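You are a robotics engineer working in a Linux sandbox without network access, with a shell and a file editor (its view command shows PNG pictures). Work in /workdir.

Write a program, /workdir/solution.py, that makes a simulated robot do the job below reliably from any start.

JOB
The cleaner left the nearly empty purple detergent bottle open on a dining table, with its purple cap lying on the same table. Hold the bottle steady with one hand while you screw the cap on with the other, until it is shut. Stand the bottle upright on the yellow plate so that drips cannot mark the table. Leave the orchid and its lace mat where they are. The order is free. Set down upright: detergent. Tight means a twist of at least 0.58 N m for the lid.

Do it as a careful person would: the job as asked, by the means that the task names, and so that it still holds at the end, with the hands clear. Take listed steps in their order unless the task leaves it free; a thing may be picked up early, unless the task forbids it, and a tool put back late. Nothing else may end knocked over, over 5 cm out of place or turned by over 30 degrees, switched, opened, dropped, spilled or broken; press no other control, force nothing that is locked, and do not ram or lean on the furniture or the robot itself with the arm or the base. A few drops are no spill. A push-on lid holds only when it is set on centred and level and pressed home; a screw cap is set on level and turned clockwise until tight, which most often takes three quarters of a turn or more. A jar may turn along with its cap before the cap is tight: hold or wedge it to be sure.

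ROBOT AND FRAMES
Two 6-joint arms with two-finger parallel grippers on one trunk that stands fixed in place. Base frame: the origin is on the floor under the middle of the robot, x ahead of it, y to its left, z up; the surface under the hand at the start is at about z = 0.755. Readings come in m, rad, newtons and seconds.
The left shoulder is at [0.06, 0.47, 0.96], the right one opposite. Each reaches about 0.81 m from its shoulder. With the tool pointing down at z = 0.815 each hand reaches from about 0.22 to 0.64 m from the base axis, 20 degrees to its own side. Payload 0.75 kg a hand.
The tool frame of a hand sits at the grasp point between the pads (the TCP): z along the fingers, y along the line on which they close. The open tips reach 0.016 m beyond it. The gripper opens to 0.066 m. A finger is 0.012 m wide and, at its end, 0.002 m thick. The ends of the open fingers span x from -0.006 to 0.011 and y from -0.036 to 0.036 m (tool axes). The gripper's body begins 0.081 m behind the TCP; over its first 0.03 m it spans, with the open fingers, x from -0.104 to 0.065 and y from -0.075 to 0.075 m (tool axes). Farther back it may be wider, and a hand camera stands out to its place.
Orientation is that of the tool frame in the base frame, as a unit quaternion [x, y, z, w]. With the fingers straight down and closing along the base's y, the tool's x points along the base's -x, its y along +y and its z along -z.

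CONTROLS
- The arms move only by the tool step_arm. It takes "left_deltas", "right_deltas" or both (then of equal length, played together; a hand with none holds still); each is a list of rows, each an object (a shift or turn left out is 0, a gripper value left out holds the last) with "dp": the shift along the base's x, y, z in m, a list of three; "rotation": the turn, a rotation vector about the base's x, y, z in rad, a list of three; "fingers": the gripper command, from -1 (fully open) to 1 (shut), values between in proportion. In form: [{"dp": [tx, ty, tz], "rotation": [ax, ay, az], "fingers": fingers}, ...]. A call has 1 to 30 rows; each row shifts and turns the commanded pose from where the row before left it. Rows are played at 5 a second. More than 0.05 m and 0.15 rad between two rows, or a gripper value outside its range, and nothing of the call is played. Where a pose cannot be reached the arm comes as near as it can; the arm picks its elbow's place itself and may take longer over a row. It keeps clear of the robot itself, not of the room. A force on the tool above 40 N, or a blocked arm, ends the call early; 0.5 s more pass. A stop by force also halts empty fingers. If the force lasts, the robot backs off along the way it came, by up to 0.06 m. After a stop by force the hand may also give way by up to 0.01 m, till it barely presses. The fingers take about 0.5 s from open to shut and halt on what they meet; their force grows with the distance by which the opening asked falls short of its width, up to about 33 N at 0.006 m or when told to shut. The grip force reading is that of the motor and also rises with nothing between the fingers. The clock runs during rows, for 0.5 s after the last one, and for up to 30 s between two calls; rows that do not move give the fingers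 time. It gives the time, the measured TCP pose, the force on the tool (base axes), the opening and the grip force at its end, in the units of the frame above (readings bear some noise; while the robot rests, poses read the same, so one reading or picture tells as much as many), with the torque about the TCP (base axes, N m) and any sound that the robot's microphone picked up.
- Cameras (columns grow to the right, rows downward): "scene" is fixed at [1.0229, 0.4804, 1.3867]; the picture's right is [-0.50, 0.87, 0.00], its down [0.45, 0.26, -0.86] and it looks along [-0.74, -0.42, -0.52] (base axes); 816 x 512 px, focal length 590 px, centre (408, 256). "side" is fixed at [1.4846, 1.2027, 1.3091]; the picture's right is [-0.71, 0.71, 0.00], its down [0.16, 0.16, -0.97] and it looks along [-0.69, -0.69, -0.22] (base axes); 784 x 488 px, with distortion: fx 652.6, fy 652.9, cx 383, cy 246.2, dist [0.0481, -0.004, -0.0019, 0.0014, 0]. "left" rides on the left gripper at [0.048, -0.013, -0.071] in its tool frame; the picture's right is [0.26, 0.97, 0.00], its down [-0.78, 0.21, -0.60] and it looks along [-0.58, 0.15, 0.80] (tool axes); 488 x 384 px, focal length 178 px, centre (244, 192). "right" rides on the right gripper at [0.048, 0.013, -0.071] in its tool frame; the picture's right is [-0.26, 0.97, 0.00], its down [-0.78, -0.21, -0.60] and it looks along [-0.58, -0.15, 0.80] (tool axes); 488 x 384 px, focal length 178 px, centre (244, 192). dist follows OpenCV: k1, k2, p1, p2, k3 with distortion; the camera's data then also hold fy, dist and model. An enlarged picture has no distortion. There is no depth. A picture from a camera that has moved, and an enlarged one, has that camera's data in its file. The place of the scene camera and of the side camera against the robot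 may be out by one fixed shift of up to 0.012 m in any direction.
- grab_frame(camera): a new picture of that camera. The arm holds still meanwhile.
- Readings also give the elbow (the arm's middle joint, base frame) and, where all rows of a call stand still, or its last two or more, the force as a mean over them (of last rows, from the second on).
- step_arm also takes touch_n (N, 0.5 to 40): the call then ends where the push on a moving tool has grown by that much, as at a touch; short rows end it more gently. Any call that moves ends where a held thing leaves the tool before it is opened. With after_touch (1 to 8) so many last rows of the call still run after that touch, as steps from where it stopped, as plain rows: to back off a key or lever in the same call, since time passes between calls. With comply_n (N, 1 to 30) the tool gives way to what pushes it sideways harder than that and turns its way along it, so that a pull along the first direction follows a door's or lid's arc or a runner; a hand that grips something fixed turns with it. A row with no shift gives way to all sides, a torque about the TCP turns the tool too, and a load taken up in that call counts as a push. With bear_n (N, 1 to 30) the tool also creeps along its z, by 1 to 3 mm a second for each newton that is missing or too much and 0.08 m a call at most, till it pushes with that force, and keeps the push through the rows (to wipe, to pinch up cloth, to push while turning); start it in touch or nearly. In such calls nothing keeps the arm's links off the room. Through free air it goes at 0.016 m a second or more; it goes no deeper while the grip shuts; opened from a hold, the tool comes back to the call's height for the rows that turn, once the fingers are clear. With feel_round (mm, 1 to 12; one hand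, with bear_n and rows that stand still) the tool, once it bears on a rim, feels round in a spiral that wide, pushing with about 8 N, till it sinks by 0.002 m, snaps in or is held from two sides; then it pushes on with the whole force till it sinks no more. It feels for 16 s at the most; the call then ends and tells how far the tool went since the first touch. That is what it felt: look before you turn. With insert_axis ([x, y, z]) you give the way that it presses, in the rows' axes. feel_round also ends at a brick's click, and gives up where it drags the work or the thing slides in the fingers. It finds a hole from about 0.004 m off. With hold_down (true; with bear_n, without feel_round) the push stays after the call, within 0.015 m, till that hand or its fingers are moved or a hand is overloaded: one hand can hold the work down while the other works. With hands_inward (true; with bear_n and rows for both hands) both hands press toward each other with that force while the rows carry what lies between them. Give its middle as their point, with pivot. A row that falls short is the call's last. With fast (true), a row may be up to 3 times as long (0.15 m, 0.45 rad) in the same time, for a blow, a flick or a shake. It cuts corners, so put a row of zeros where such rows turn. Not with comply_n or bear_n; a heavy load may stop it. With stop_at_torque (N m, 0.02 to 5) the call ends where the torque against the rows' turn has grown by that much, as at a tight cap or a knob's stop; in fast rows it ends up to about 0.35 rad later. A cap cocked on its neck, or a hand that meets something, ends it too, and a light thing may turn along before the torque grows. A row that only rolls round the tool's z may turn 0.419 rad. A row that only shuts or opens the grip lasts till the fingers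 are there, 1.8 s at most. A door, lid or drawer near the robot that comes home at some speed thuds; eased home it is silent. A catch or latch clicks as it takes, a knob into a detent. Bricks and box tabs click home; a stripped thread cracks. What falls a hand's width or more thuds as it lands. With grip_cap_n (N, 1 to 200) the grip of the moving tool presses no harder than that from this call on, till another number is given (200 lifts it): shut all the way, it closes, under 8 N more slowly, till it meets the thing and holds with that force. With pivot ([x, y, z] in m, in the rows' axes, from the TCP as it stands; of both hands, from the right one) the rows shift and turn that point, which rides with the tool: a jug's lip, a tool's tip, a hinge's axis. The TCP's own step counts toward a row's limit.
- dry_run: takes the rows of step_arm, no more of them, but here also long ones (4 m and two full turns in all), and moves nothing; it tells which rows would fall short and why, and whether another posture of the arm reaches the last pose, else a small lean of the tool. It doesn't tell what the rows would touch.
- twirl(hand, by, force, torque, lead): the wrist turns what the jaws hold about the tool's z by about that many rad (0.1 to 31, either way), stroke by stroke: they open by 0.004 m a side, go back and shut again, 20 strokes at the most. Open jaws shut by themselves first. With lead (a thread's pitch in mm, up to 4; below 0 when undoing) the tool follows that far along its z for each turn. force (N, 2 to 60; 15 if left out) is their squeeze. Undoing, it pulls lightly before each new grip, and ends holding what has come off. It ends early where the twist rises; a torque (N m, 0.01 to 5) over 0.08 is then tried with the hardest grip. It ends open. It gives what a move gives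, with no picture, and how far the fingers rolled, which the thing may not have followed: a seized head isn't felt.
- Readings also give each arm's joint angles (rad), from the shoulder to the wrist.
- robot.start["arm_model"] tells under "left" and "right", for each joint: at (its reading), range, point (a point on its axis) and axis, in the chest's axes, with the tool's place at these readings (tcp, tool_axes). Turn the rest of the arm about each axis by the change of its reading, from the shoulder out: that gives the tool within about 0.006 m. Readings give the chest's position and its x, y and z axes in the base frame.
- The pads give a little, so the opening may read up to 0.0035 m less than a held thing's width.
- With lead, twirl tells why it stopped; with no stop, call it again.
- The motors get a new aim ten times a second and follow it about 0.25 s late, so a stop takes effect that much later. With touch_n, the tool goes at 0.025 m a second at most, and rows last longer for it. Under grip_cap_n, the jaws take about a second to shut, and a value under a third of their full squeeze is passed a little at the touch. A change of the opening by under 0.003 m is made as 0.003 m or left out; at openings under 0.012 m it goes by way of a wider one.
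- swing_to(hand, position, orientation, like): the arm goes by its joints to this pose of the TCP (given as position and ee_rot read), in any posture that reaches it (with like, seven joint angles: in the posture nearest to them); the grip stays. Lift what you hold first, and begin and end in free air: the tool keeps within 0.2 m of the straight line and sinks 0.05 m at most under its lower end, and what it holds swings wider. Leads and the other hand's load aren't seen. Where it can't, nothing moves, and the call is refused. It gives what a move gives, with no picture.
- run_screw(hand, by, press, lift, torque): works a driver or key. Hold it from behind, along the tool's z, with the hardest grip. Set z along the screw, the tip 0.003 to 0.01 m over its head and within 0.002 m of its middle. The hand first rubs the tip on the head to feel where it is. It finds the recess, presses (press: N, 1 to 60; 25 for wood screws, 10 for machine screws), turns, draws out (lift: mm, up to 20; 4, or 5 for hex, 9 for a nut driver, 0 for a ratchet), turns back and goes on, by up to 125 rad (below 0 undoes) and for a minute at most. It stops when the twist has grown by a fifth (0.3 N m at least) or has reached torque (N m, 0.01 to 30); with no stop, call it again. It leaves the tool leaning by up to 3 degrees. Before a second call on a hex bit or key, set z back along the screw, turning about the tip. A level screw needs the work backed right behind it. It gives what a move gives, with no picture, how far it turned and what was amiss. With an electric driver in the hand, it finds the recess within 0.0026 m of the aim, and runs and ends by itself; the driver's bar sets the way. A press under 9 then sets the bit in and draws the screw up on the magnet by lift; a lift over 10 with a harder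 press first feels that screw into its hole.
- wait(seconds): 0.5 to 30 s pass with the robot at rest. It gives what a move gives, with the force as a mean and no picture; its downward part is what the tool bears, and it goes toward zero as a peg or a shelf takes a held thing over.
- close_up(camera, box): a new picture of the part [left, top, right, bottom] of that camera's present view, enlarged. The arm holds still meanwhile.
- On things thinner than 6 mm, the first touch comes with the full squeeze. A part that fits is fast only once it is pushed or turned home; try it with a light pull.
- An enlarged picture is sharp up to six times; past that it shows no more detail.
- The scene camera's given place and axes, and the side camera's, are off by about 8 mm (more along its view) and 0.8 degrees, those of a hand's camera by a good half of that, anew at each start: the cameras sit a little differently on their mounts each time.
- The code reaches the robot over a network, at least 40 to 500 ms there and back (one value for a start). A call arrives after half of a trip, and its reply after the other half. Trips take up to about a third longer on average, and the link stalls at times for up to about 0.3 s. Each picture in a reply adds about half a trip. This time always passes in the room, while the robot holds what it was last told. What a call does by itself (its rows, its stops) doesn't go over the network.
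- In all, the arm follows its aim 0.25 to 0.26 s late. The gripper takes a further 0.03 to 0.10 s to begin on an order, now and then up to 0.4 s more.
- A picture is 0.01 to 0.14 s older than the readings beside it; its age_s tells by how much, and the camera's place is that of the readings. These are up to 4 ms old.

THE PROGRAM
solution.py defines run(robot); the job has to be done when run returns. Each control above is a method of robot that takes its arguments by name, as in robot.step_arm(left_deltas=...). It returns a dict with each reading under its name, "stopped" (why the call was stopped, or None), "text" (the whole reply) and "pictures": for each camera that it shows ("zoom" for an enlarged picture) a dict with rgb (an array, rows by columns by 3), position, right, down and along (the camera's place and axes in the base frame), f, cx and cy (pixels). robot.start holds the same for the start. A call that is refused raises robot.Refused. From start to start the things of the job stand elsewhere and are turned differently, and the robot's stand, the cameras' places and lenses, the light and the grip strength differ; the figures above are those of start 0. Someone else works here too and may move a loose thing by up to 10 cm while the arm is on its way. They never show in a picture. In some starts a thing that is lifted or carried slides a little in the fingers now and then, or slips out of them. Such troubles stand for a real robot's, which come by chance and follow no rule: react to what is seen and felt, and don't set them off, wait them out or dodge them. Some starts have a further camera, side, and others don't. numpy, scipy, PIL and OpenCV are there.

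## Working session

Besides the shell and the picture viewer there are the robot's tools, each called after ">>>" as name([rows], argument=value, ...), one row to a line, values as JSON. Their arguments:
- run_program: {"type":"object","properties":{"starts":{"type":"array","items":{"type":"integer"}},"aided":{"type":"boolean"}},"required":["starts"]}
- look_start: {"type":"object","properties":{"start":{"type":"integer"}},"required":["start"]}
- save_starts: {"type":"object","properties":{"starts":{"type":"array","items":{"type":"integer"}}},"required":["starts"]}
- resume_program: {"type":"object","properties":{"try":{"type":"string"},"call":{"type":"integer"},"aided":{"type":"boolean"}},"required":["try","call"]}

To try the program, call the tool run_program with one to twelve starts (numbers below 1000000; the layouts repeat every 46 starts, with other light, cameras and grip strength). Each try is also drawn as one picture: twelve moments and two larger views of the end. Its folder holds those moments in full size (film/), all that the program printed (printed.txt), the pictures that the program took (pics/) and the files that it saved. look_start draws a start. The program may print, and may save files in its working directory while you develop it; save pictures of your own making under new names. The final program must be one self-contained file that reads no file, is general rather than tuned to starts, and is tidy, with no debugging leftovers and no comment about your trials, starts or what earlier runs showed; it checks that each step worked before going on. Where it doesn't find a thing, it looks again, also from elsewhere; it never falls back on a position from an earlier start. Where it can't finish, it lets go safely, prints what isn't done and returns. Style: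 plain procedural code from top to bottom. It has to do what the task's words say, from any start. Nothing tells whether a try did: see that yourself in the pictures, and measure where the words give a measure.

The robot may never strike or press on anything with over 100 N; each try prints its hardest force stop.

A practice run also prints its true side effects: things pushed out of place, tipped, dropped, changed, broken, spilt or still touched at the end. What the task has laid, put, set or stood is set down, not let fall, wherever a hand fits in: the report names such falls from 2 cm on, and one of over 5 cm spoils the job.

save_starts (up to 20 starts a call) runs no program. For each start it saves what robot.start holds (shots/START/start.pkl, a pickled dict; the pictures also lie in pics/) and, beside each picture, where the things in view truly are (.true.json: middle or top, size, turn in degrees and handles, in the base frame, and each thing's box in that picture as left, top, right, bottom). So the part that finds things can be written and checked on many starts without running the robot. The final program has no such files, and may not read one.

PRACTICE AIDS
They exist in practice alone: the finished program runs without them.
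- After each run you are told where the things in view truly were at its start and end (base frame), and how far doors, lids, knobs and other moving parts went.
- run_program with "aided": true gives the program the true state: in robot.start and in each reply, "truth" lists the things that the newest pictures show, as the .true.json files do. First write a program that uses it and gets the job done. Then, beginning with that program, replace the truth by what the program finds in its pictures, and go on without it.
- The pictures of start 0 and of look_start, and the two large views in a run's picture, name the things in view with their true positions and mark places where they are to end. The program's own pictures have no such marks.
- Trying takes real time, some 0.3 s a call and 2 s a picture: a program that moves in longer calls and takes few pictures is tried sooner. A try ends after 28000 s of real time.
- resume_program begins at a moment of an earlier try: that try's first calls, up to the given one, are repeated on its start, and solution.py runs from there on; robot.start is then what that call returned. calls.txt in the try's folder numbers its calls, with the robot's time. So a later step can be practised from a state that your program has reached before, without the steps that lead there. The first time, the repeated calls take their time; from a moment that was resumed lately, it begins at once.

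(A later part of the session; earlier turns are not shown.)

```bash
cd /workdir && sed -E 's/ +/ /g' runs/014_start0/dev.txt | awk '/STEP stage_cap/,/s09_screw/' | grep -vE "^ (err|plate)" | cut -c1-235
```

```text
STEP stage_cap
SAVE s01_stage_cap after call 8
PLAN cap left tilt 10 heading -24 goal [483.3 269.4 759. ] 0 0.1s
 #9 step_arm left 13 [ 186.4 -174.8 -243. ] t 16.5 p [503.3 101.6 835.9] F [-17.1 16.3 1.5] M [-0.19, -0.32, -0.11] w 0.066 0.1 
 #10 step_arm left 3 [ 2.8 -5.7 0.1] t 17.8 p [506.3 95.5 834.9] F [-18. 16.7 0.3] M [-0.18, -0.35, -0.08] w 0.066 0.0 
LOOK 2 reach_for seen ['bottle', 'cap', 'plate'] sighted ['left', 'right', 'scene'] held [] ('s', ['134:0.81', '74:0.95', '283:0.99']) ('l', ['13:1.00', '196:0.99', '172:1.00']) ('r', ['117:0.89', '14:1.00', '88:1.00'])
 bottle [461.2 -47.1 754.7] yaw 32 lean 0.0 | true [461. -48. 869.] off [ 0.2 0.9 -0.3] yaw 32.0 tilt 0 [0.755, 0.983]
 cap [517.8 92.8 755.9] yaw 7 lean 0.0 | true [516. 92. 775.] off [1.9 0.8 0.9] yaw -135.0 tilt 0 [0.755, 0.795]
 #14 step_arm left 5 [ 1.8 -1.7 -11.6] t 20.6 p [507. 92.5 824.4] F [-13.3 10.1 2.8] M [0.37, 0.24, 0.04] w 0.066 0.2 
 #15 step_arm left 3 [ 1.3 0.5 -3.7] t 21.9 p [509. 90.2 823.6] F [ 3.4 -2.6 4.6] M [0.27, 0.32, 0.05] w 0.066 0.0 
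LOOK 3 reach_for seen ['bottle', 'cap', 'plate'] sighted ['left', 'right', 'scene'] held [] ('s', ['136:0.81', '64:0.94', '285:0.99']) ('l', ['11:1.00', '208:0.99', '0:0.00']) ('r', ['109:0.88', '14:1.00', '86:1.00'])
 bottle [461. -47.1 754.7] yaw 32 lean 0.0 | true [461. -48. 869.] off [ 0.1 0.9 -0.3] yaw 32.0 tilt 0 [0.755, 0.983]
 cap [517.9 92.5 755.9] yaw 7 lean 0.0 | true [516. 92. 775.] off [1.9 0.5 0.9] yaw -135.0 tilt 0 [0.755, 0.795]
 #19 step_arm left 3 [ 0.6 2. -7.1] t 24.2 p [509. 91. 817.2] F [ 1.8 -2.6 5.2] M [0.22, 0.12, 0.0] w 0.066 0.0 
 #20 step_arm left 2 [ 0.6 1.4 -2.3] t 25.2 p [508. 94.5 811.9] F [-12.7 12.5 2.5] M [-0.07, 0.02, -0.04] w 0.066 0.1 
 #21 step_arm left 7 [ 6.6 -3.7 -27.3] t 27.3 p [514. 91.7 784.4] F [-17.6 14.2 2.7] M [0.13, 0.14, 0.03] w 0.066 0.1 
 RESULT reach_for True
 #22 step_arm left 2 [0 0 0] {'grip_cap_n': 200} [1.0] t 28.6 p [515.6 91.2 784.7] F [-18. 15.7 4.4] M [-0.38, -0.19, 0.02] w 0.0566 33.1 
 RESULT pinch True
 #23 step_arm left 4 [ 0. -0. 35.1] t 30.0 p [511. 95.6 792.8] F [ 5.5 -4.5 -7.9] M [-0.2, -0.3, 0.0] w 0.0566 33.5 
 #24 step_arm left 4 [ 4.6 -4.4 27. ] t 31.5 p [515.5 90.9 818.5] F [ 5.5 -4. -8.9] M [-0.25, -0.22, -0.04] w 0.0566 32.8 
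LOOK 4 carry seen ['bottle', 'cap', 'plate'] sighted ['left', 'right', 'scene'] held ['cap'] ('s', ['133:0.83', '35:0.94', '285:0.98']) ('l', ['16:0.88', '151:0.78', '0:0.00']) ('r', ['117:0.84', '0:0.00', '86:0.98'])
 bottle [461.1 -47. 754.7] yaw 32 lean 0.0 | true [461. -48. 869.] off [ 0.2 1. -0.3] yaw 32.0 tilt 0 [0.755, 0.983]
 cap [518.9 91.8 789. ] yaw 7 lean 0.2 | true [518. 91. 809.] off [ 1. 0.7 -0. ] yaw -135.0 tilt 0 [0.789, 0.829]
 #28 step_arm left 8 [-15.5 77.9 0.9] t 34.7 p [500.4 165.8 826.9] F [ 16.6 -13.3 -4.7] M [0.32, 0.26, 0.0] w 0.0566 33.0 
LOOK 5 carry seen ['bottle', 'cap', 'plate'] sighted ['left', 'right', 'scene'] held ['cap'] ('s', ['168:0.69', '32:0.94', '239:1.00']) ('l', ['0:0.00', '155:0.79', '114:1.00']) ('r', ['174:0.90', '16:0.69', '74:1.00'])
 bottle [461.1 -47. 754.7] yaw 32 lean 0.0 | true [461. -48. 869.] off [ 0.2 0.9 -0.3] yaw 32.0 tilt 0 [0.755, 0.983]
 cap [503.4 166.8 797.3] yaw 4 lean 0.6 | true [502. 166. 817.] off [1.3 1. 0.3] yaw -138.0 tilt 1 [0.797, 0.838]
 #32 step_arm left 8 [-15.3 79.8 -4.9] t 38.0 p [486.7 242.6 829.1] F [15. -8.5 -4.9] M [0.25, 0.33, -0.03] w 0.0566 33.1 
LOOK 6 carry seen ['bottle', 'cap', 'plate'] sighted ['left', 'right', 'scene'] held ['cap'] ('s', ['175:0.66', '32:0.94', '231:1.00']) ('l', ['0:0.00', '153:0.84', '118:0.99']) ('r', ['172:0.88', '17:0.94', '92:1.00'])
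 bottle [461.3 -46.7 754.8] yaw 33 lean 0.0 | true [461. -48. 869.] off [ 0.4 1.3 -0.2] yaw 32.0 tilt 0 [0.755, 0.983]
 cap [490.3 243.4 800.5] yaw 1 lean 1.0 | true [488. 243. 819.] off [2.3 0.8 1.5] yaw -141.0 tilt 1 [0.799, 0.84]
 #36 step_arm left 4 [-6.8 25.7 -9.5] t 40.4 p [479.7 269.9 820.3] F [13.3 -7.9 -6.3] M [0.04, 0.06, 0.04] w 0.0566 33.2 
LOOK 7 carry seen ['bottle', 'cap', 'plate'] sighted ['left', 'right', 'scene'] held ['cap'] ('s', ['176:0.70', '31:0.84', '216:1.00']) ('l', ['0:0.00', '153:0.84', '124:1.00']) ('r', ['170:0.89', '19:0.53', '94:1.00'])
 bottle [461.5 -46.6 755. ] yaw 33 lean 0.0 | true [461. -48. 869.] off [ 0.5 1.4 -0. ] yaw 32.0 tilt 0 [0.755, 0.983]
 cap [484.2 271.1 791.7] yaw 0 lean 0.8 | true [482. 270. 811.] off [2.2 1.3 0.7] yaw -142.0 tilt 1 [0.79, 0.831]
 #40 step_arm left 6 [ -0.5 -1.4 -15.5] t 43.3 p [482.7 267.8 820.1] F [ 4.9 -1.5 3.7] M [0.1, 0.42, 0.05] w 0.0566 33.1 
 #41 step_arm left 6 [ -2.7 0.2 -15.4] t 45.2 p [479.6 267.7 806.6] F [-6.5 3.2 4.7] M [0.12, 0.31, 0.0] w 0.0566 32.7 
 #42 step_arm left 6 [0 0 0] {'bear_n': 2, 'insert_axis': [0, 0, -1]} t 47.0 p [480.4 266.5 799.9] F [-1.4 2.1 5.5] M [0.18, 0.4, 0.01] w 0.0566 33.2 
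 #43 step_arm left 6 [0 0 0] {'bear_n': 2, 'insert_axis': [0, 0, -1]} t 48.9 p [481.1 266.2 791.6] F [-0.8 0.5 6.1] M [0.16, 0.37, 0.03] w 0.0566 33.4 
 #44 step_arm left 6 [0 0 0] {'bear_n': 2, 'insert_axis': [0, 0, -1]} t 50.8 p [481.8 265.7 789. ] F [-2.2 2.3 9.7] M [0.16, 0.65, 0.08] w 0.0566 32.8 
 #45 step_arm left 2 [0 0 0] {'grip_cap_n': 200} [-1.0] t 52.0 p [480.8 265.7 785.6] F [-0.8 0.3 4.9] M [0.17, 0.2, -0.04] w 0.066 0.0 
 #46 step_arm left 6 [-8.4 4.7 54.1] t 53.9 p [470.6 272.8 821.8] F [11.2 -6. -8.8] M [-0.1, -0.36, -0.07] w 0.066 0.0 
 #47 step_arm left 5 [ 1.3 -1.8 13.5] t 55.5 p [471. 270.9 834.6] F [11. -4.6 -7.3] M [-0.25, -0.32, 0.04] w 0.066 0.0 
LOOK 8 find_things seen ['bottle', 'cap', 'plate'] sighted ['left', 'right', 'scene'] held [] ('s', ['179:0.66', '85:0.92', '245:1.00']) ('l', ['0:0.00', '195:0.95', '202:1.00']) ('r', ['167:0.89', '30:0.93', '93:1.00'])
 bottle [461.5 -46.5 755. ] yaw 33 lean 0.0 | true [461. -48. 869.] off [0.6 1.4 0. ] yaw 32.0 tilt 0 [0.755, 0.983]
 cap [486.2 267.5 759.2] yaw -0 lean 0.0 | true [484. 267. 779.] off [2.2 0.5 0.2] yaw -142.0 tilt 0 [0.759, 0.799]
STEP bring_bottle
SAVE s02_bring_bottle after call 50
PLAN bottle left tilt 40 heading -22 goal [373.3 100. 755. ] -95 0.2s
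 #51 step_arm left 16 [ -47.9 -305.5 163.8] t 60.7 p [ 426.6 -36.8 1015.1] F [ 1.3 -2.2 6.5] M [0.26, 0.29, 0.2] w 0.066 0.0 
 #52 step_arm left 5 [ -2.6 1.7 -12.5] t 62.4 p [423.3 -36.6 999. ] F [-1.5 0.2 4.6] M [0.33, 0.01, 0.17] w 0.066 0.1 
LOOK 9 reach_for seen ['bottle', 'cap', 'plate'] sighted ['left', 'right', 'scene'] held [] ('s', ['175:0.71', '97:0.79', '288:1.00']) ('l', ['237:0.92', '0:0.00', '12:1.00']) ('r', ['161:0.89', '37:0.68', '99:0.99'])
 bottle [461.5 -47. 755.1] yaw 32 lean 0.0 | true [461. -48. 869.] off [0.5 1. 0.1] yaw 32.0 tilt 0 [0.755, 0.983]
 cap [485.8 267.4 759.2] yaw -0 lean 0.0 | true [484. 267. 779.] off [1.8 0.4 0.2] yaw -142.0 tilt 0 [0.759, 0.799]
 #56 step_arm left 5 [ 7.5 -2.9 -8.2] t 65.0 p [430.6 -35.6 989.5] F [-11. 18.8 -1.7] M [0.41, 0.11, 0.25] w 0.066 0.1 
 #57 step_arm left 3 [ 2. -3.7 -1. ] t 66.3 p [432.5 -40.1 988.2] F [-10.2 17.3 -1.3] M [0.3, 0.25, 0.22] w 0.066 0.2 
LOOK 10 reach_for seen ['bottle', 'cap', 'plate'] sighted ['left', 'right', 'scene'] held [] ('s', ['176:0.72', '97:0.78', '287:1.00']) ('l', ['254:0.96', '0:0.00', '0:0.00']) ('r', ['163:0.91', '37:0.68', '99:0.96'])
 bottle [461.4 -46.8 755.1] yaw 33 lean 0.0 | true [461. -48. 869.] off [0.5 1.2 0.1] yaw 32.0 tilt 0 [0.755, 0.983]
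 cap [485.8 267.4 759.2] yaw -0 lean 0.0 | true [484. 267. 779.] off [1.8 0.4 0.2] yaw -142.0 tilt 0 [0.759, 0.799]
 #61 step_arm left 3 [ 2.8 -1.2 -3.2] t 68.5 p [435.4 -42.3 984.4] F [-10. 20.2 -3.2] M [-0.3, 0.0, -0.16] w 0.066 0.0 
 #62 step_arm left 8 [ 18.7 -6.7 -23.4] t 70.8 p [453.1 -48.3 961.5] F [-11.6 19.8 -0.8] M [0.33, 0.05, 0.23] w 0.066 0.0 
 RESULT reach_for True
 #63 step_arm left 2 [0 0 0] {'grip_cap_n': 200} [1.0] t 72.1 p [453.8 -48.9 961.5] F [-5.1 7.7 2.4] M [0.43, 0.26, 0.19] w 0.0513 33.1 
 RESULT pinch True
 #64 step_arm left 4 [-0. 0. 31.9] t 73.5 p [453.8 -50. 986.2] F [-14. 23.3 -8. ] M [-0.27, -0.28, -0.17] w 0.0513 32.5 
 #65 step_arm left 2 [-0. 1.1 7.2] t 74.6 p [453.3 -49.1 986.9] F [ 3.2 -6.1 -0.5] M [0.01, 0.13, 0.02] w 0.0513 33.1 
 #66 step_arm left 2 [0.5 0.2 6.5] t 75.7 p [453.9 -49.3 988.5] F [-4.5 6.5 -6.9] M [0.04, 0.13, 0.04] w 0.0513 32.9 
LOOK 11 carry seen ['bottle', 'cap', 'plate'] sighted ['left', 'right', 'scene'] held ['bottle'] ('s', ['140:0.79', '97:0.79', '285:1.00']) ('l', ['272:0.94', '0:0.00', '0:0.00']) ('r', ['143:0.90', '37:0.68', '100:0.99'])
 bottle [459.8 -45.7 782.7] yaw 32 lean 0.7 | true [461. -48. 896.] off [-0.2 1.3 0.7] yaw 32.0 tilt 1 [0.781, 1.01]
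 cap [485.8 267.4 759.2] yaw -0 lean 0.0 | true [484. 267. 779.] off [1.8 0.4 0.2] yaw -142.0 tilt 0 [0.759, 0.799]
 #70 step_arm left 8 [-11.3 22. 0.6] t 78.9 p [444.7 -29.1 975.1] F [ 14.2 -21.6 -3.1] M [0.18, 0.1, 0.08] w 0.0513 33.1 
 #71 step_arm left 3 [ 0. -0. 17.7] t 80.2 p [444.6 -27.6 988. ] F [ 1.9 -2.6 -12.7] M [-0.29, -0.31, -0.07] w 0.0513 33.3 
LOOK 12 carry seen ['bottle', 'cap', 'plate'] sighted ['left', 'right', 'scene'] held ['bottle'] ('s', ['128:0.88', '98:0.80', '285:1.00']) ('l', ['276:0.98', '0:0.00', '0:0.00']) ('r', ['126:0.89', '37:0.70', '79:1.00'])
 bottle [445.9 -24.1 783.4] yaw 13 lean 1.7 | true [449. -27. 897.] off [-0.3 1. 0.3] yaw 13.0 tilt 2 [0.78, 1.014]
 cap [485.9 267.4 759.2] yaw -0 lean 0.0 | true [484. 267. 779.] off [1.9 0.4 0.2] yaw -142.0 tilt 0 [0.759, 0.799]
 #75 step_arm left 8 [-11.7 22. 0.6] t 83.4 p [434.4 -7.9 997.2] F [ 14.8 -19. -2.8] M [-0.15, -0.32, 0.07] w 0.0513 33.4 
LOOK 13 carry seen ['bottle', 'cap', 'plate'] sighted ['left', 'right', 'scene'] held ['bottle'] ('s', ['146:0.84', '98:0.81', '285:1.00']) ('l', ['277:0.88', '0:0.00', '0:0.00']) ('r', ['117:0.76', '25:0.56', '56:0.89'])
 bottle [433.3 -11.7 793.8] yaw -6 lean 1.9 | true [437. -11. 907.] off [-0.2 0.5 0.8] yaw -6.0 tilt 2 [0.79, 1.024]
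 cap [486. 267.4 759.3] yaw -0 lean 0.0 | true [484. 267. 779.] off [2. 0.4 0.3] yaw -142.0 tilt 0 [0.759, 0.799]
 #79 step_arm left 8 [-11.8 21.9 -1.4] t 86.6 p [422.7 13.1 999.3] F [ 11. -12.5 -4.6] M [-0.07, -0.36, 0.19] w 0.0513 32.6 
LOOK 14 carry seen ['bottle', 'cap', 'plate'] sighted ['left', 'right', 'scene'] held ['bottle'] ('s', ['145:0.77', '98:0.87', '285:1.00']) ('l', ['275:0.79', '0:0.00', '0:0.00']) ('r', ['140:0.82', '0:0.00', '43:1.00'])
 bottle [419.2 8.8 797.2] yaw -24 lean 2.2 | true [423. 8. 911.] off [0.4 1.8 0.1] yaw -24.0 tilt 3 [0.793, 1.028]
 cap [486. 267.6 759.4] yaw -0 lean 0.0 | true [484. 267. 779.] off [2. 0.6 0.4] yaw -142.0 tilt 0 [0.759, 0.799]
 #83 step_arm left 8 [-12. 22.1 -2.6] t 89.9 p [ 407.8 38.7 1007.6] F [-5.2 2.8 -7.8] M [0.03, -0.41, 0.23] w 0.0513 33.2 
LOOK 15 carry seen ['bottle', 'cap', 'plate'] sighted ['left', 'right', 'scene'] held ['bottle'] ('s', ['155:0.81', '98:0.94', '286:1.00']) ('l', ['279:0.70', '0:0.00', '0:0.00']) ('r', ['120:0.59', '0:0.00', '23:1.00'])
 bottle [403.8 33.2 806.7] yaw -43 lean 2.2 | true [406. 32. 920.] off [1.8 2.9 0.7] yaw -42.0 tilt 3 [0.803, 1.037]
 cap [486.2 267.6 759.4] yaw -0 lean 0.0 | true [484. 267. 779.] off [2.2 0.6 0.4] yaw -142.0 tilt 0 [0.759, 0.799]
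 #87 step_arm left 8 [-10.9 20.1 -6.5] t 93.1 p [ 395.9 58.1 1014. ] F [-18.3 12.4 -7.4] M [-0.06, -0.33, 0.27] w 0.0513 32.5 
LOOK 16 carry seen ['bottle', 'cap', 'plate'] sighted ['left', 'right', 'scene'] held ['bottle'] ('s', ['164:0.85', '98:0.98', '286:1.00']) ('l', ['276:0.85', '0:0.00', '0:0.00']) ('r', ['107:0.81', '0:0.00', '11:1.00'])
 bottle [392.3 50.2 813.1] yaw -60 lean 2.0 | true [393. 51. 927.] off [1.7 2.3 0.1] yaw -60.0 tilt 2 [0.811, 1.043]
 cap [486.3 267.5 759.4] yaw -0 lean 0.0 | true [484. 267. 779.] off [2.3 0.5 0.4] yaw -142.0 tilt 0 [0.759, 0.799]
 #91 step_arm left 8 [-10.3 20.7 -12.9] t 96.3 p [ 386.1 80.4 1003.5] F [-18.5 12.3 -7. ] M [-0.24, -0.22, 0.28] w 0.0513 32.7 
LOOK 17 carry seen ['bottle', 'cap', 'plate'] sighted ['left', 'right', 'scene'] held ['bottle'] ('s', ['151:0.75', '98:0.93', '283:1.00']) ('l', ['282:0.93', '0:0.00', '0:0.00']) ('r', ['93:0.85', '0:0.00', '14:1.00'])
 bottle [378.3 74.2 803.2] yaw -78 lean 2.1 | true [381. 74. 916.] off [0.8 2.7 1.1] yaw -77.0 tilt 2 [0.8, 1.032]
 cap [486.3 267.5 759.4] yaw -0 lean 0.0 | true [484. 267. 779.] off [2.3 0.5 0.4] yaw -142.0 tilt 0 [0.759, 0.799]
 #95 step_arm left 8 [ -8.9 17.2 -13.8] t 99.5 p [379.6 98.5 989.2] F [-19.8 13.1 -7.5] M [-0.29, -0.24, 0.28] w 0.0513 33.1 
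LOOK 18 carry seen ['bottle', 'cap', 'plate'] sighted ['left', 'right', 'scene'] held ['bottle'] ('s', ['146:0.70', '98:0.97', '285:1.00']) ('l', ['282:0.94', '0:0.00', '0:0.00']) ('r', ['77:0.97', '0:0.00', '32:1.00'])
 bottle [376.2 97.5 788.1] yaw -92 lean 0.1 | true [375. 96. 901.] off [1.4 1.6 1.1] yaw -92.0 tilt 1 [0.787, 1.016]
 cap [486.3 267.6 759.4] yaw -0 lean 0.0 | true [484. 267. 779.] off [2.3 0.6 0.4] yaw -142.0 tilt 0 [0.759, 0.799]
 #99 step_arm left 3 [-3.2 2. -1.1] t 101.9 p [376.7 99.9 988.1] F [-13.8 11.5 -5.7] M [-0.31, -0.23, 0.27] w 0.0513 32.9 
LOOK 19 carry seen ['bottle', 'cap', 'plate'] sighted ['left', 'right', 'scene'] held ['bottle'] ('s', ['138:0.77', '98:0.94', '284:1.00']) ('l', ['279:0.94', '0:0.00', '0:0.00']) ('r', ['78:0.96', '0:0.00', '35:0.97'])
 bottle [372.9 98.5 787.1] yaw -95 lean 0.4 | true [372. 97. 900.] off [1.7 1.7 1.1] yaw -95.0 tilt 1 [0.786, 1.015]
 cap [486.3 267.6 759.5] yaw -1 lean 0.0 | true [484. 267. 779.] off [2.3 0.6 0.5] yaw -142.0 tilt 0 [0.759, 0.799]
 #103 step_arm left 6 [ -0.8 0.8 -15. ] t 104.7 p [375.3 101.5 974.7] F [ 4.9 -3.1 2.6] M [0.08, 0.35, -0.17] w 0.0513 32.8 
 #104 step_arm left 3 [ 0.3 -0.4 -5. ] t 106.0 p [375.4 101.2 969.8] F [ 3.8 -3.3 2. ] M [0.1, 0.29, -0.2] w 0.0513 32.6 
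 #105 step_arm left 6 [0 0 0] {'bear_n': 2, 'insert_axis': [0, 0, -1]} t 107.8 p [374.9 100.9 963.1] F [ 1.7 -1.4 3. ] M [0.07, 0.35, -0.18] w 0.0513 32.7 
 #106 step_arm left 6 [0 0 0] {'bear_n': 2, 'insert_axis': [0, 0, -1]} t 109.7 p [374.7 100.2 956.7] F [ 7.6 -6.3 9.3] M [0.52, 0.38, -0.32] w 0.0513 33.1 
 #107 step_arm left 2 [0 0 0] {'grip_cap_n': 200} [-1.0] t 111.2 p [374.7 100.2 956.6] F [ 9.3 -6.2 3.3] M [0.11, 0.33, -0.18] w 0.066 0.1 
 #108 step_arm left 6 [30.4 18.3 42. ] t 113.1 p [406. 119.4 995.1] F [-22. 12.7 -5.6] M [-0.07, -0.36, 0.22] w 0.066 0.1 
LOOK 20 find_things seen ['bottle', 'cap', 'plate'] sighted ['left', 'right', 'scene'] held [] ('s', ['168:0.78', '98:0.90', '281:1.00']) ('l', ['238:0.89', '0:0.00', '0:0.00']) ('r', ['96:0.82', '0:0.00', '39:0.97'])
 bottle [372.2 98.5 755.1] yaw -96 lean 0.0 | true [371. 97. 869.] off [1.2 1.5 0.1] yaw -95.0 tilt 0 [0.755, 0.983]
 cap [486.2 267.7 759.5] yaw -1 lean 0.0 | true [484. 267. 779.] off [2.2 0.7 0.5] yaw -142.0 tilt 0 [0.759, 0.799]
STEP hold_bottle
SAVE s03_hold_bottle after call 111
 #112 step_arm left 16 [-89.4 149.1 80.1] t 117.9 p [ 316.1 266.4 1072.6] F [10.2 -6.1 3.5] M [-0.05, 0.09, -0.04] w 0.066 0.1 
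 #113 step_arm right 11 [ 77.9 200. -193.2] t 120.8 p [355.3 -15. 889.5] F [-10.4 -8.7 6.6] M [-0.27, -0.05, -0.27] w 0.066 0.0 
< truncated lines 118-127 >
...-96 lean 0.0 | true [371. 97. 869.] off [1.5 1.8 0.1] yaw -95.0 tilt 0 [0.755, 0.983]
 cap [486.4 267.8 759.8] yaw -0 lean 0.0 | true [484. 267. 779.] off [2.4 0.8 0.8] yaw -142.0 tilt 0 [0.759, 0.799]
STEP hold_bottle
SAVE s04_hold_bottle after call 123
 #124 step_arm right 3 [ 7.5 54.4 -18.9] t 130.2 p [354.2 -16.3 886.7] F [ -9.9 -10.4 4.7] M [0.35, 0.08, 0.14] w 0.066 0.0 
 #125 step_arm right 4 [ 1.3 2.2 -9.3] t 131.7 p [354.4 -13.4 876. ] F [ -8.9 -10. 5. ] M [0.23, 0.09, 0.19] w 0.066 0.1 
LOOK 23 reach_for seen ['bottle', 'cap', 'plate'] sighted ['left', 'right', 'scene'] held [] ('s', ['181:0.75', '98:0.83', '285:1.00']) ('l', ['170:0.73', '96:0.94', '180:1.00']) ('r', ['135:0.86', '20:0.40', '74:0.53'])
 bottle [372.9 99. 755.2] yaw -96 lean 0.0 | true [371. 97. 869.] off [1.9 2. 0.2] yaw -95.0 tilt 0 [0.755, 0.983]
 cap [486.4 267.8 759.8] yaw -0 lean 0.0 | true [484. 267. 779.] off [2.4 0.8 0.8] yaw -142.0 tilt 0 [0.759, 0.799]
 #129 step_arm right 5 [-3.4 9.6 -7.9] t 134.7 p [354.8 -2.2 873. ] F [4.3 0.9 3.8] M [0.23, -0.01, 0.32] w 0.066 0.0 
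 #130 step_arm right 3 [-3.7 1.2 -5.6] t 136.0 p [350.5 -1. 866.4] F [3.5 3.4 5.3] M [-0.41, -0.03, -0.15] w 0.066 0.1 
LOOK 24 reach_for seen ['bottle', 'cap', 'plate'] sighted ['left', 'right', 'scene'] held [] ('s', ['178:0.76', '98:0.82', '288:1.00']) ('l', ['160:0.76', '96:0.94', '179:1.00']) ('r', ['151:0.82', '0:0.00', '62:0.58'])
 bottle [373. 99. 755.2] yaw -96 lean 0.0 | true [371. 97. 869.] off [2. 2. 0.2] yaw -95.0 tilt 0 [0.755, 0.983]
 cap [486.4 267.8 759.8] yaw -0 lean 0.0 | true [484. 267. 779.] off [2.4 0.8 0.8] yaw -142.0 tilt 0 [0.759, 0.799]
 #134 step_arm right 3 [-1.7 3.4 -2.3] t 138.4 p [347.3 -1. 860. ] F [-8. -9.2 6.1] M [-0.11, 0.0, -0.16] w 0.066 0.0 
 #135 step_arm right 3 [0.7 3.4 2.5] t 139.7 p [347.1 2.2 862.1] F [ -9.1 -10.3 4.1] M [0.36, 0.04, 0.13] w 0.066 0.1 
 #136 step_arm right 8 [ 4. 30.2 -6.2] t 141.9 p [351. 32.8 855.3] F [ -8.8 -12.1 5.8] M [0.31, -0.03, 0.22] w 0.066 0.1 
 RESULT reach_for True
 #137 step_arm right 2 [0 0 0] {'grip_cap_n': 200} [1.0] t 143.6 p [350.8 33.2 854.8] F [-7.7 -9.3 4.4] M [0.3, 0.04, 0.06] w 0.0232 33.4 
 RESULT pinch True
LOOK 25 find_things seen ['bottle', 'cap', 'plate'] sighted ['left', 'right', 'scene'] held [] ('s', ['165:0.74', '98:0.80', '286:1.00']) ('l', ['137:0.71', '96:0.97', '178:1.00']) ('r', ['77:0.99', '0:0.00', '25:0.76'])
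 bottle [373.1 99.1 755.3] yaw -96 lean 0.0 | true [371. 97. 869.] off [2.1 2.1 0.3] yaw -95.0 tilt 0 [0.755, 0.983]
 cap [486.6 267.8 760. ] yaw -0 lean 0.0 | true [484. 267. 779.] off [2.6 0.8 1. ] yaw -142.0 tilt 0 [0.759, 0.799]
STEP put_cap_on
SAVE s05_put_cap_on after call 140
 #141 step_arm left 11 [ 167.1 -3.6 -234.4] t 147.5 p [477.2 265. 841.8] F [-14.8 6.9 2.1] M [-0.23, -0.37, -0.02] w 0.066 0.1 
 #142 step_arm left 3 [ 3.7 -1.4 -1.9] t 148.8 p [481.4 263.9 838.9] F [-15. 7.2 0.9] M [-0.11, -0.41, -0.08] w 0.066 0.1 
LOOK 26 reach_for seen ['bottle', 'cap', 'plate'] sighted ['left', 'right', 'scene'] held [] ('s', ['80:0.61', '75:0.83', '219:1.00']) ('l', ['26:1.00', '211:0.95', '198:1.00']) ('r', ['79:1.00', '0:0.00', '26:0.69'])
 bottle [373.1 99.2 755.2] yaw -96 lean 0.0 | true [372. 98. 869.] off [1.1 1.2 0.2] yaw -95.0 tilt 0 [0.755, 0.983]
 cap [486.9 267.6 760.1] yaw -1 lean 0.0 | true [484. 267. 779.] off [2.9 0.7 1.1] yaw -142.0 tilt 0 [0.759, 0.799]
 #146 step_arm left 5 [ 1.8 1.2 -11.2] t 151.5 p [482.2 264.7 829. ] F [-12.4 6.2 3.1] M [0.3, 0.29, -0.01] w 0.066 0.0 
 #147 step_arm left 3 [ 1.2 0.6 -3.8] t 152.7 p [485. 264.8 826.7] F [-5.3 2. 4.2] M [0.06, 0.33, 0.09] w 0.066 0.1 
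LOOK 27 reach_for seen ['bottle', 'cap', 'plate'] sighted ['left', 'right', 'scene'] held [] ('s', ['75:0.60', '64:0.84', '211:1.00']) ('l', ['20:1.00', '234:0.95', '188:1.00']) ('r', ['76:1.00', '0:0.00', '26:0.65'])
 bottle [373. 99.5 755.1] yaw -96 lean 0.0 | true [372. 98. 869.] off [1. 1.5 0.1] yaw -95.0 tilt 0 [0.755, 0.983]
 cap [486.9 267.7 760.2] yaw -1 lean 0.0 | true [484. 267. 779.] off [3. 0.7 1.2] yaw -142.0 tilt 0 [0.759, 0.799]
 #151 step_arm left 3 [-1. 0.4 -5.9] t 154.9 p [486.4 264.8 824.1] F [-3. 0.5 4.6] M [0.18, 0.11, -0.05] w 0.066 0.0 
 #152 step_arm left 3 [-2.1 0.4 -3.9] t 156.2 p [485.2 265.2 820.8] F [ 3.2 -2.3 4.6] M [0.25, 0.34, -0.04] w 0.066 0.0 
 #153 step_arm left 8 [ -1.6 0.2 -31.9] t 158.4 p [484. 265.2 786.4] F [ 2.2 -1.5 6.3] M [0.14, 0.35, 0.03] w 0.066 0.1 
 #154 step_arm left 2 [-0.3 0.1 1.9] t 159.5 p [481.9 266.4 783.5] F [ 5. -2. 4.] M [0.1, 0.36, 0.07] w 0.066 0.0 
 #155 step_arm left 3 [ 1.3 -0.8 4. ] t 160.8 p [480.7 266.1 783.3] F [-9.4 5.2 -0.2] M [-0.24, -0.34, 0.08] w 0.066 0.0 
 RESULT reach_for False
 #156 step_arm left 2 [0 0 0] {'grip_cap_n': 200} [-1.0] t 161.8 p [480.9 265.9 783.5] F [-9.2 4.8 0.8] M [-0.21, -0.3, 0.04] w 0.066 0.1 
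 #157 step_arm left 6 [ 0.6 -0.2 55. ] t 163.7 p [476.9 268.2 824.3] F [-0.2 -1.3 -9.1] M [-0.15, -0.36, 0.01] w 0.066 0.1 
 #158 step_arm left 5 [ 3.5 -1.9 10.6] t 165.4 p [481.8 265.9 836. ] F [ 3.8 -2.9 -7.5] M [0.0, -0.02, 0.03] w 0.066 0.0 
LOOK 28 find_things seen ['bottle', 'cap', 'plate'] sighted ['left', 'right', 'scene'] held [] ('s', ['76:0.64', '74:0.82', '218:1.00']) ('l', ['32:1.00', '218:0.94', '203:1.00']) ('r', ['77:0.97', '0:0.00', '26:0.81'])
 bottle [373.2 99.9 755. ] yaw -96 lean 0.0 | true [372. 99. 869.] off [ 1.3 0.9 -0. ] yaw -95.0 tilt 0 [0.755, 0.983]
 cap [486.9 267.7 760.2] yaw -1 lean 0.0 | true [484. 267. 779.] off [2.9 0.7 1.2] yaw -142.0 tilt 0 [0.759, 0.799]
STEP put_cap_on
SAVE s06_put_cap_on after call 161
 #162 step_arm left 2 [ 1.9 -0.4 2.7] t 167.4 p [485.2 263.7 840.3] F [12.1 -5.8 -5.1] M [0.3, 0.32, -0.09] w 0.066 0.1 
LOOK 29 reach_for seen ['bottle', 'cap', 'plate'] sighted ['left', 'right', 'scene'] held [] ('s', ['77:0.62', '75:0.85', '221:1.00']) ('l', ['21:1.00', '221:0.94', '206:0.99']) ('r', ['77:0.99', '0:0.00', '27:0.67'])
 bottle [373.2 100. 754.9] yaw -96 lean 0.1 | true [372. 99. 869.] off [ 1.4 1.1 -0.1] yaw -95.0 tilt 0 [0.755, 0.983]
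 cap [487. 267.7 760.2] yaw -1 lean 0.0 | true [484. 267. 779.] off [3. 0.7 1.2] yaw -142.0 tilt 0 [0.759, 0.799]
 #166 step_arm left 5 [ -1. 1.3 -12.4] t 170.0 p [488.2 263.4 837.9] F [10. -5.9 0.1] M [0.27, 0.35, -0.07] w 0.066 0.0 
 #167 step_arm left 4 [ -3.3 1.6 -10.6] t 171.5 p [483.5 265.6 831.8] F [ 7.7 -3.4 1.3] M [0.23, 0.3, -0.04] w 0.066 0.1 
LOOK 30 reach_for seen ['bottle', 'cap', 'plate'] sighted ['left', 'right', 'scene'] held [] ('s', ['82:0.62', '68:0.82', '215:1.00']) ('l', ['22:1.00', '226:0.95', '194:1.00']) ('r', ['77:0.99', '0:0.00', '27:0.67'])
 bottle [373.2 100.1 754.8] yaw -96 lean 0.1 | true [372. 99. 869.] off [ 1.3 1.2 -0.2] yaw -95.0 tilt 0 [0.755, 0.983]
 cap [487. 267.7 760.3] yaw -1 lean 0.0 | true [484. 267. 779.] off [3. 0.7 1.3] yaw -142.0 tilt 0 [0.759, 0.799]
 #171 step_arm left 4 [-0. -0.1 -9.8] t 174.1 p [482.7 265.9 824.6] F [-13.2 6. 2.7] M [0.16, 0.05, 0.01] w 0.066 0.0 
 #172 step_arm left 3 [ 0.6 -0.3 -4.4] t 175.4 p [482.8 265.9 821.1] F [-14.1 6.4 3.3] M [-0.13, 0.0, 0.04] w 0.066 0.1 
 #173 step_arm left 8 [ 0.7 -0.4 -32.4] t 177.6 p [485.1 264.3 790.9] F [-5.9 3.4 5.3] M [0.1, 0.42, 0.04] w 0.066 0.1 
 #174 step_arm left 2 [-1.2 0.9 -1.6] t 178.7 p [485.4 263.8 789.8] F [ 4. -0.6 6.2] M [0.12, 0.42, 0.15] w 0.066 0.0 
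 #175 step_arm left 2 [-1.4 1.3 -0.8] t 179.8 p [482.5 265.1 786.8] F [ 4.3 -2.7 4.2] M [0.1, 0.43, 0.13] w 0.066 0.0 
 RESULT reach_for True
 #176 step_arm left 2 [0 0 0] {'grip_cap_n': 200} [1.0] t 181.6 p [482.4 265.2 786.6] F [-0.4 0.5 3.9] M [-0.17, 0.15, 0.03] w 0.0566 33.2 
 RESULT pinch True
 #177 step_arm left 23 [ 0. 0. 257.7] t 186.8 p [ 486.4 263.6 1030.4] F [-5.4 2.5 -7.1] M [-0.11, -0.43, 0.0] w 0.0566 33.1 
 #178 step_arm left 3 [-4. 1.6 13.9] t 188.1 p [ 484.1 265.4 1041. ] F [15.3 -7.9 1.9] M [0.1, 0.37, 0.04] w 0.0566 32.7 
 #179 step_arm left 18 [ -98.8 -169.8 8.2] t 192.4 p [ 385.5 97.3 1063.7] F [-15.6 18.7 -11.6] M [-0.29, -0.3, 0.09] w 0.0565 33.0 
LOOK 31 look_closely seen ['bottle', 'cap', 'plate'] sighted ['left', 'right', 'scene'] held ['cap'] ('s', ['160:0.76', '42:0.74', '284:0.98']) ('l', ['230:0.97', '126:0.58', '205:0.99']) ('r', ['76:1.00', '0:0.00', '24:0.79'])
 bottle [373.6 100.8 755. ] yaw -96 lean 0.1 | true [372. 99. 869.] off [ 1.7 2. -0. ] yaw -95.0 tilt 0 [0.755, 0.983]
 cap [ 388. 99. 1037.4] yaw -25 lean 1.7 | true [ 386. 97. 1056.] off [1.8 2.6 1.4] yaw -168.0 tilt 2 [1.035, 1.077]
 REL cap on neck [13.9 -2.2 54.4] lean [-0.1 2.4] cap in hand [-0.8 -0.7 28.5] [0.4 0.7] tool lean [-0.4 1.7]
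LOOK 32 zoom seen ['bottle', 'cap', 'plate'] sighted ['left', 'right', 'scene'] held ['cap'] ('s', ['289:0.77', '146:1.00', '0:0.00']) ('l', ['221:0.99', '128:0.58', '200:1.00']) ('r', ['77:1.00', '0:0.00', '25:0.68'])
 bottle [374.1 100.7 754.8] yaw -96 lean 0.1 | true [372. 99. 869.] off [ 2. 1.9 -0.2] yaw -95.0 tilt 0 [0.755, 0.983]
 cap [ 387.9 98.9 1037.2] yaw -25 lean 2.5 | true [ 386. 97. 1056.] off [1.9 2.7 1.2] yaw -168.0 tilt 2 [1.035, 1.077]
 #184 step_arm left 4 [ 3.6 -1.6 -12. ] t 195.3 p [ 386.9 95.4 1051.5] F [-15.7 19.6 -10.9] M [-0.38, -0.16, -0.09] w 0.0565 32.9 
 #185 step_arm left 4 [ -3.3 1.1 -12. ] t 196.8 p [ 385.6 94.2 1033.5] F [ 11.3 -11.5 7.5] M [0.22, 0.33, -0.03] w 0.0565 33.0 
 #186 step_arm left 4 [-8.6 3.4 -8.5] t 198.3 p [ 378.4 98.8 1015.9] F [ 17.5 -20.4 6.4] M [0.38, 0.2, -0.03] w 0.0565 33.0 
LOOK 33 look_closely seen ['bottle', 'cap', 'plate'] sighted ['left', 'right', 'scene'] held ['cap'] ('s', ['159:0.77', '33:0.67', '281:0.94']) ('l', ['222:0.98', '103:0.70', '228:0.98']) ('r', ['77:0.99', '0:0.00', '24:0.75'])
 bottle [373.8 100.7 755.1] yaw -96 lean 0.1 | true [372. 99. 869.] off [1.8 2. 0.1] yaw -95.0 tilt 0 [0.755, 0.983]
 cap [380.1 101.8 988.7] yaw -24 lean 1.5 | true [ 379. 99. 1008.] off [1.4 2.4 0.7] yaw -167.0 tilt 1 [0.987, 1.029]
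 REL cap on neck [6.4 0.9 6.4] lean [ 0.9 -1.3] cap in hand [-0.6 -0.5 28.6] [0.1 0.6] tool lean [ 0.5 -1.6]
LOOK 34 zoom seen ['bottle', 'cap', 'plate'] sighted ['left', 'right', 'scene'] held ['cap'] ('s', ['289:0.92', '226:0.86', '0:0.00']) ('l', ['220:1.00', '101:0.69', '232:0.97']) ('r', ['75:0.99', '0:0.00', '24:0.75'])
 bottle [374.2 100.7 754.9] yaw -96 lean 0.1 | true [372. 99. 869.] off [ 2.1 1.9 -0.1] yaw -95.0 tilt 0 [0.755, 0.983]
 cap [380.2 102.1 989.2] yaw -24 lean 1.4 | true [ 379. 99. 1008.] off [1.5 2.7 1.2] yaw -167.0 tilt 1 [0.988, 1.029]
 #191 step_arm left 3 [-6.8 -0.3 -2.2] t 201.0 p [ 371.4 98.6 1015.3] F [ 15.5 -18.4 5.7] M [0.37, 0.17, 0.03] w 0.0565 33.0 
LOOK 35 look_closely seen ['bottle', 'cap', 'plate'] sighted ['left', 'right', 'scene'] held ['cap'] ('s', ['153:0.77', '36:0.75', '286:0.95']) ('l', ['290:0.98', '97:0.74', '215:0.98']) ('r', ['74:0.97', '0:0.00', '24:0.83'])
 bottle [373.8 100.6 755.1] yaw -95 lean 0.1 | true [372. 99. 869.] off [1.7 1.8 0.1] yaw -95.0 tilt 0 [0.755, 0.983]
 cap [373.2 101. 988. ] yaw -24 lean 0.4 | true [ 372. 99. 1007.] off [1.1 1.9 1. ] yaw -167.0 tilt 1 [0.987, 1.028]
 REL cap on neck [-0.2 -0. 5.5] lean [-0.3 -0.2] cap in hand [-1.2 -0.5 28.8] [-0.1 0.3] tool lean [-0.7 -0.3]
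LOOK 36 zoom seen ['bottle', 'cap', 'plate'] sighted ['left', 'right', 'scene'] held ['cap'] ('s', ['288:0.91', '225:0.83', '0:0.00']) ('l', ['290:0.98', '95:0.75', '216:0.98']) ('r', ['76:0.99', '0:0.00', '24:0.75'])
 bottle [374.2 100.7 754.8] yaw -95 lean 0.1 | true [372. 99. 869.] off [ 2. 1.9 -0.2] yaw -95.0 tilt 0 [0.755, 0.983]
 cap [373.6 101. 988.3] yaw -25 lean 0.4 | true [ 372. 99. 1008.] off [1.5 2. 0.3] yaw -167.0 tilt 1 [0.987, 1.028]
 RESULT line_up True
 #196 step_arm left 15 [0 0 0] {'bear_n': 8, 'feel_round': 3} t 222.5 p [371.9 98.6 976.7] F [-4.1 7.7 13.8] M [0.26, 0.52, 0.14] w 0.0564 33.2 
 TEXT the left tool went since the first touch: [0.0001, -0.0001, -0.0004]
LOOK 37 look_closely seen ['bottle', 'cap', 'plate'] sighted ['left', 'right', 'scene'] held ['cap'] ('s', ['122:0.82', '21:0.62', '282:0.96']) ('l', ['252:0.98', '77:0.84', '165:0.99']) ('r', ['75:0.97', '0:0.00', '23:0.83'])
 bottle [373.7 100.5 755. ] yaw -95 lean 0.1 | true [373. 99. 869.] off [ 0.5 1.6 -0. ] yaw -95.0 tilt 0 [0.754, 0.983]
 cap [374.5 99.8 948.2] yaw -25 lean 3.3 | true [372. 98. 969.] off [ 1.6 2.4 -0.8] yaw -169.0 tilt 0 [0.949, 0.99]
 REL cap on neck [ 0.4 -0.3 -35. ] lean [-0.6 -1.1] cap in hand [-0.7 -0.6 28.4] [-3.7 0.3] tool lean [-3.4 1.7]
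LOOK 38 zoom seen ['bottle', 'cap', 'plate'] sighted ['left', 'right', 'scene'] held ['cap'] ('s', ['89:0.85', '146:0.98', '0:0.00']) ('l', ['246:0.95', '82:0.87', '164:1.00']) ('r', ['75:0.97', '0:0.00', '23:0.78'])
 bottle [374.5 100.7 754.9] yaw -95 lean 0.1 | true [373. 99. 869.] off [ 1.3 1.9 -0.1] yaw -95.0 tilt 0 [0.754, 0.983]
 cap [374.5 100.7 947.9] yaw -25 lean 1.2 | true [372. 98. 969.] off [ 2.2 2.4 -1.1] yaw -169.0 tilt 0 [0.949, 0.99]
 RESULT seat True
LOOK 39 find_things seen ['bottle', 'plate'] sighted ['left', 'right', 'scene'] held [] ('s', ['156:0.79', '282:0.96']) ('l', ['312:0.92', '171:0.99']) ('r', ['75:0.99', '23:0.83'])
 bottle [373.6 100.1 755.1] yaw -95 lean 0.1 | true [373. 99. 869.] off [0.4 1.2 0.1] yaw -95.0 tilt 0 [0.754, 0.983]
STEP screw_cap
SAVE s07_screw_cap after call 203
 #204 step_arm left 20 [0. 0. 0.] {'stop_at_torque': 0.3, 'bear_n': 4} t 229.7 p [372.7 97.8 975.1] F [-0.2 4.9 9.9] M [0.02, 0.42, 0.15] w 0.0566 33.6 
 twist 0.13 j7 -1.77 right [0.3515, 0.0349, 0.8542] 0.0232 cap 86.0 bottle -95.0 0
 #208 step_arm left 2 [0 0 0] {'grip_cap_n': 200} [-1.0] t 234.6 p [368.9 95.7 969.2] F [ 0.9 -1.2 6.1] M [0.39, 0.16, 0.07] w 0.066 0.0 
 #209 step_arm left 6 [-3.4 0.8 54.9] t 236.5 p [ 366.2 95.6 1013.5] F [-6.9 8.8 -7.1] M [-0.31, -0.29, 0.04] w 0.066 0.0 
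 #210 step_arm left 4 [-0.5 0.7 7.9] t 237.9 p [ 365.5 95.8 1014.8] F [ 6.6 -7.2 -1. ] M [0.18, 0.27, 0.05] w 0.066 0.0 
LOOK 40 find_things seen ['bottle', 'plate'] sighted ['left', 'right', 'scene'] held [] ('s', ['195:0.77', '281:0.96']) ('l', ['354:0.93', '56:0.95']) ('r', ['74:0.99', '22:0.73'])
 bottle [373.1 99.9 755.2] yaw -96 lean 0.1 | true [373. 99. 869.] off [-0.1 0.9 0.2] yaw -95.0 tilt 0 [0.754, 0.983]
STEP screw_cap
SAVE s08_screw_cap after call 213
 #214 step_arm left 2 [0 0 0] {'grip_cap_n': 200} [-1.0] t 240.0 p [ 365.4 95.6 1015.3] F [ 5.8 -7.2 -0.1] M [0.15, 0.23, 0.01] w 0.066 0.1 
 #215 step_arm left 6 [-2.2 -0.2 55. ] t 241.9 p [ 362.7 97.4 1082.6] F [-13.5 18.2 -11.8] M [-0.25, -0.36, -0.01] w 0.066 0.1 
 #216 step_arm left 4 [ 0.4 -1.5 -9.3] t 243.4 p [ 364.1 95.5 1074.6] F [-9.7 13.8 -7.4] M [-0.27, -0.18, -0.04] w 0.066 0.1 
LOOK 41 find_things seen ['bottle', 'plate'] sighted ['left', 'right', 'scene'] held [] ('s', ['197:0.81', '284:0.95']) ('l', ['257:0.94', '68:1.00']) ('r', ['74:0.99', '22:0.86'])
 bottle [373.1 100.1 755.5] yaw -97 lean 0.1 | true [373. 99. 869.] off [-0.1 1.1 0.5] yaw -95.0 tilt 0 [0.754, 0.983]
STEP screw_cap
SAVE s09_screw_cap after call 219
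```

```bash
cd /workdir && sed -E 's/ +/ /g' runs/014_start0/dev.txt | awk '/s03_hold/,/s04_hold/' | grep -vE "^ (plate|cap)" | cut -c1-260
```

```text
SAVE s03_hold_bottle after call 111
 #112 step_arm left 16 [-89.4 149.1 80.1] t 117.9 p [ 316.1 266.4 1072.6] F [10.2 -6.1 3.5] M [-0.05, 0.09, -0.04] w 0.066 0.1 
 #113 step_arm right 11 [ 77.9 200. -193.2] t 120.8 p [355.3 -15. 889.5] F [-10.4 -8.7 6.6] M [-0.27, -0.05, -0.27] w 0.066 0.0 
 #114 step_arm right 2 [1.5 1.9 0.5] t 121.8 p [356.3 -13.6 889.2] F [-8.8 -8.6 6.2] M [-0.4, -0.08, -0.08] w 0.066 0.1 
LOOK 21 reach_for seen ['bottle', 'cap', 'plate'] sighted ['left', 'scene'] held [] ('s', ['178:0.75', '98:0.81', '284:1.00']) ('l', ['174:0.71', '96:0.95', '178:1.00']) ('r', ['166:0.71', '0:0.00', '66:0.09'])
 err ('l', array([ 2.6, 4.8, 0.9, -2.1, 0.5, 0.3])) ('r', array([ 5.8, -3.8, 8.6, 8.2, 1.6, -6.1]))
 bottle [372.4 98.7 755.1] yaw -96 lean 0.0 | true [371. 97. 869.] off [1.4 1.7 0.1] yaw -95.0 tilt 0 [0.755, 0.983]
 RESULT reach_for False
 #118 step_arm right 2 [0 0 0] {'grip_cap_n': 200} [-1.0] t 124.2 p [356.7 -13.2 889.7] F [-6.9 -6.8 6.2] M [-0.34, -0.05, -0.11] w 0.066 0.1 
 #119 step_arm right 6 [-10.2 -53.7 6.2] t 126.1 p [347.2 -62.2 884.3] F [ 8.7 9.5 -9.7] M [-0.35, 0.1, -0.25] w 0.066 0.1 
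 #120 step_arm right 4 [-0.5 -3.5 8.7] t 127.5 p [348.4 -67.7 893.2] F [ 9.7 10. -9.7] M [-0.29, 0.0, -0.27] w 0.066 0.1 
LOOK 22 find_things seen ['bottle', 'cap', 'plate'] sighted ['left', 'scene'] held [] ('s', ['182:0.76', '98:0.82', '286:1.00']) ('l', ['182:0.70', '96:0.94', '177:1.00']) ('r', ['117:0.89', '18:0.00', '62:0.02'])
 err ('l', array([ 3. , 5.2, 1. , -2.1, 0.6, 0.2])) ('r', array([ 5.2, -1. , 11.6, 6.8, 1.8, -5.6]))
 bottle [372.5 98.8 755.1] yaw -96 lean 0.0 | true [371. 97. 869.] off [1.5 1.8 0.1] yaw -95.0 tilt 0 [0.755, 0.983]
STEP hold_bottle
SAVE s04_hold_bottle after call 123
```

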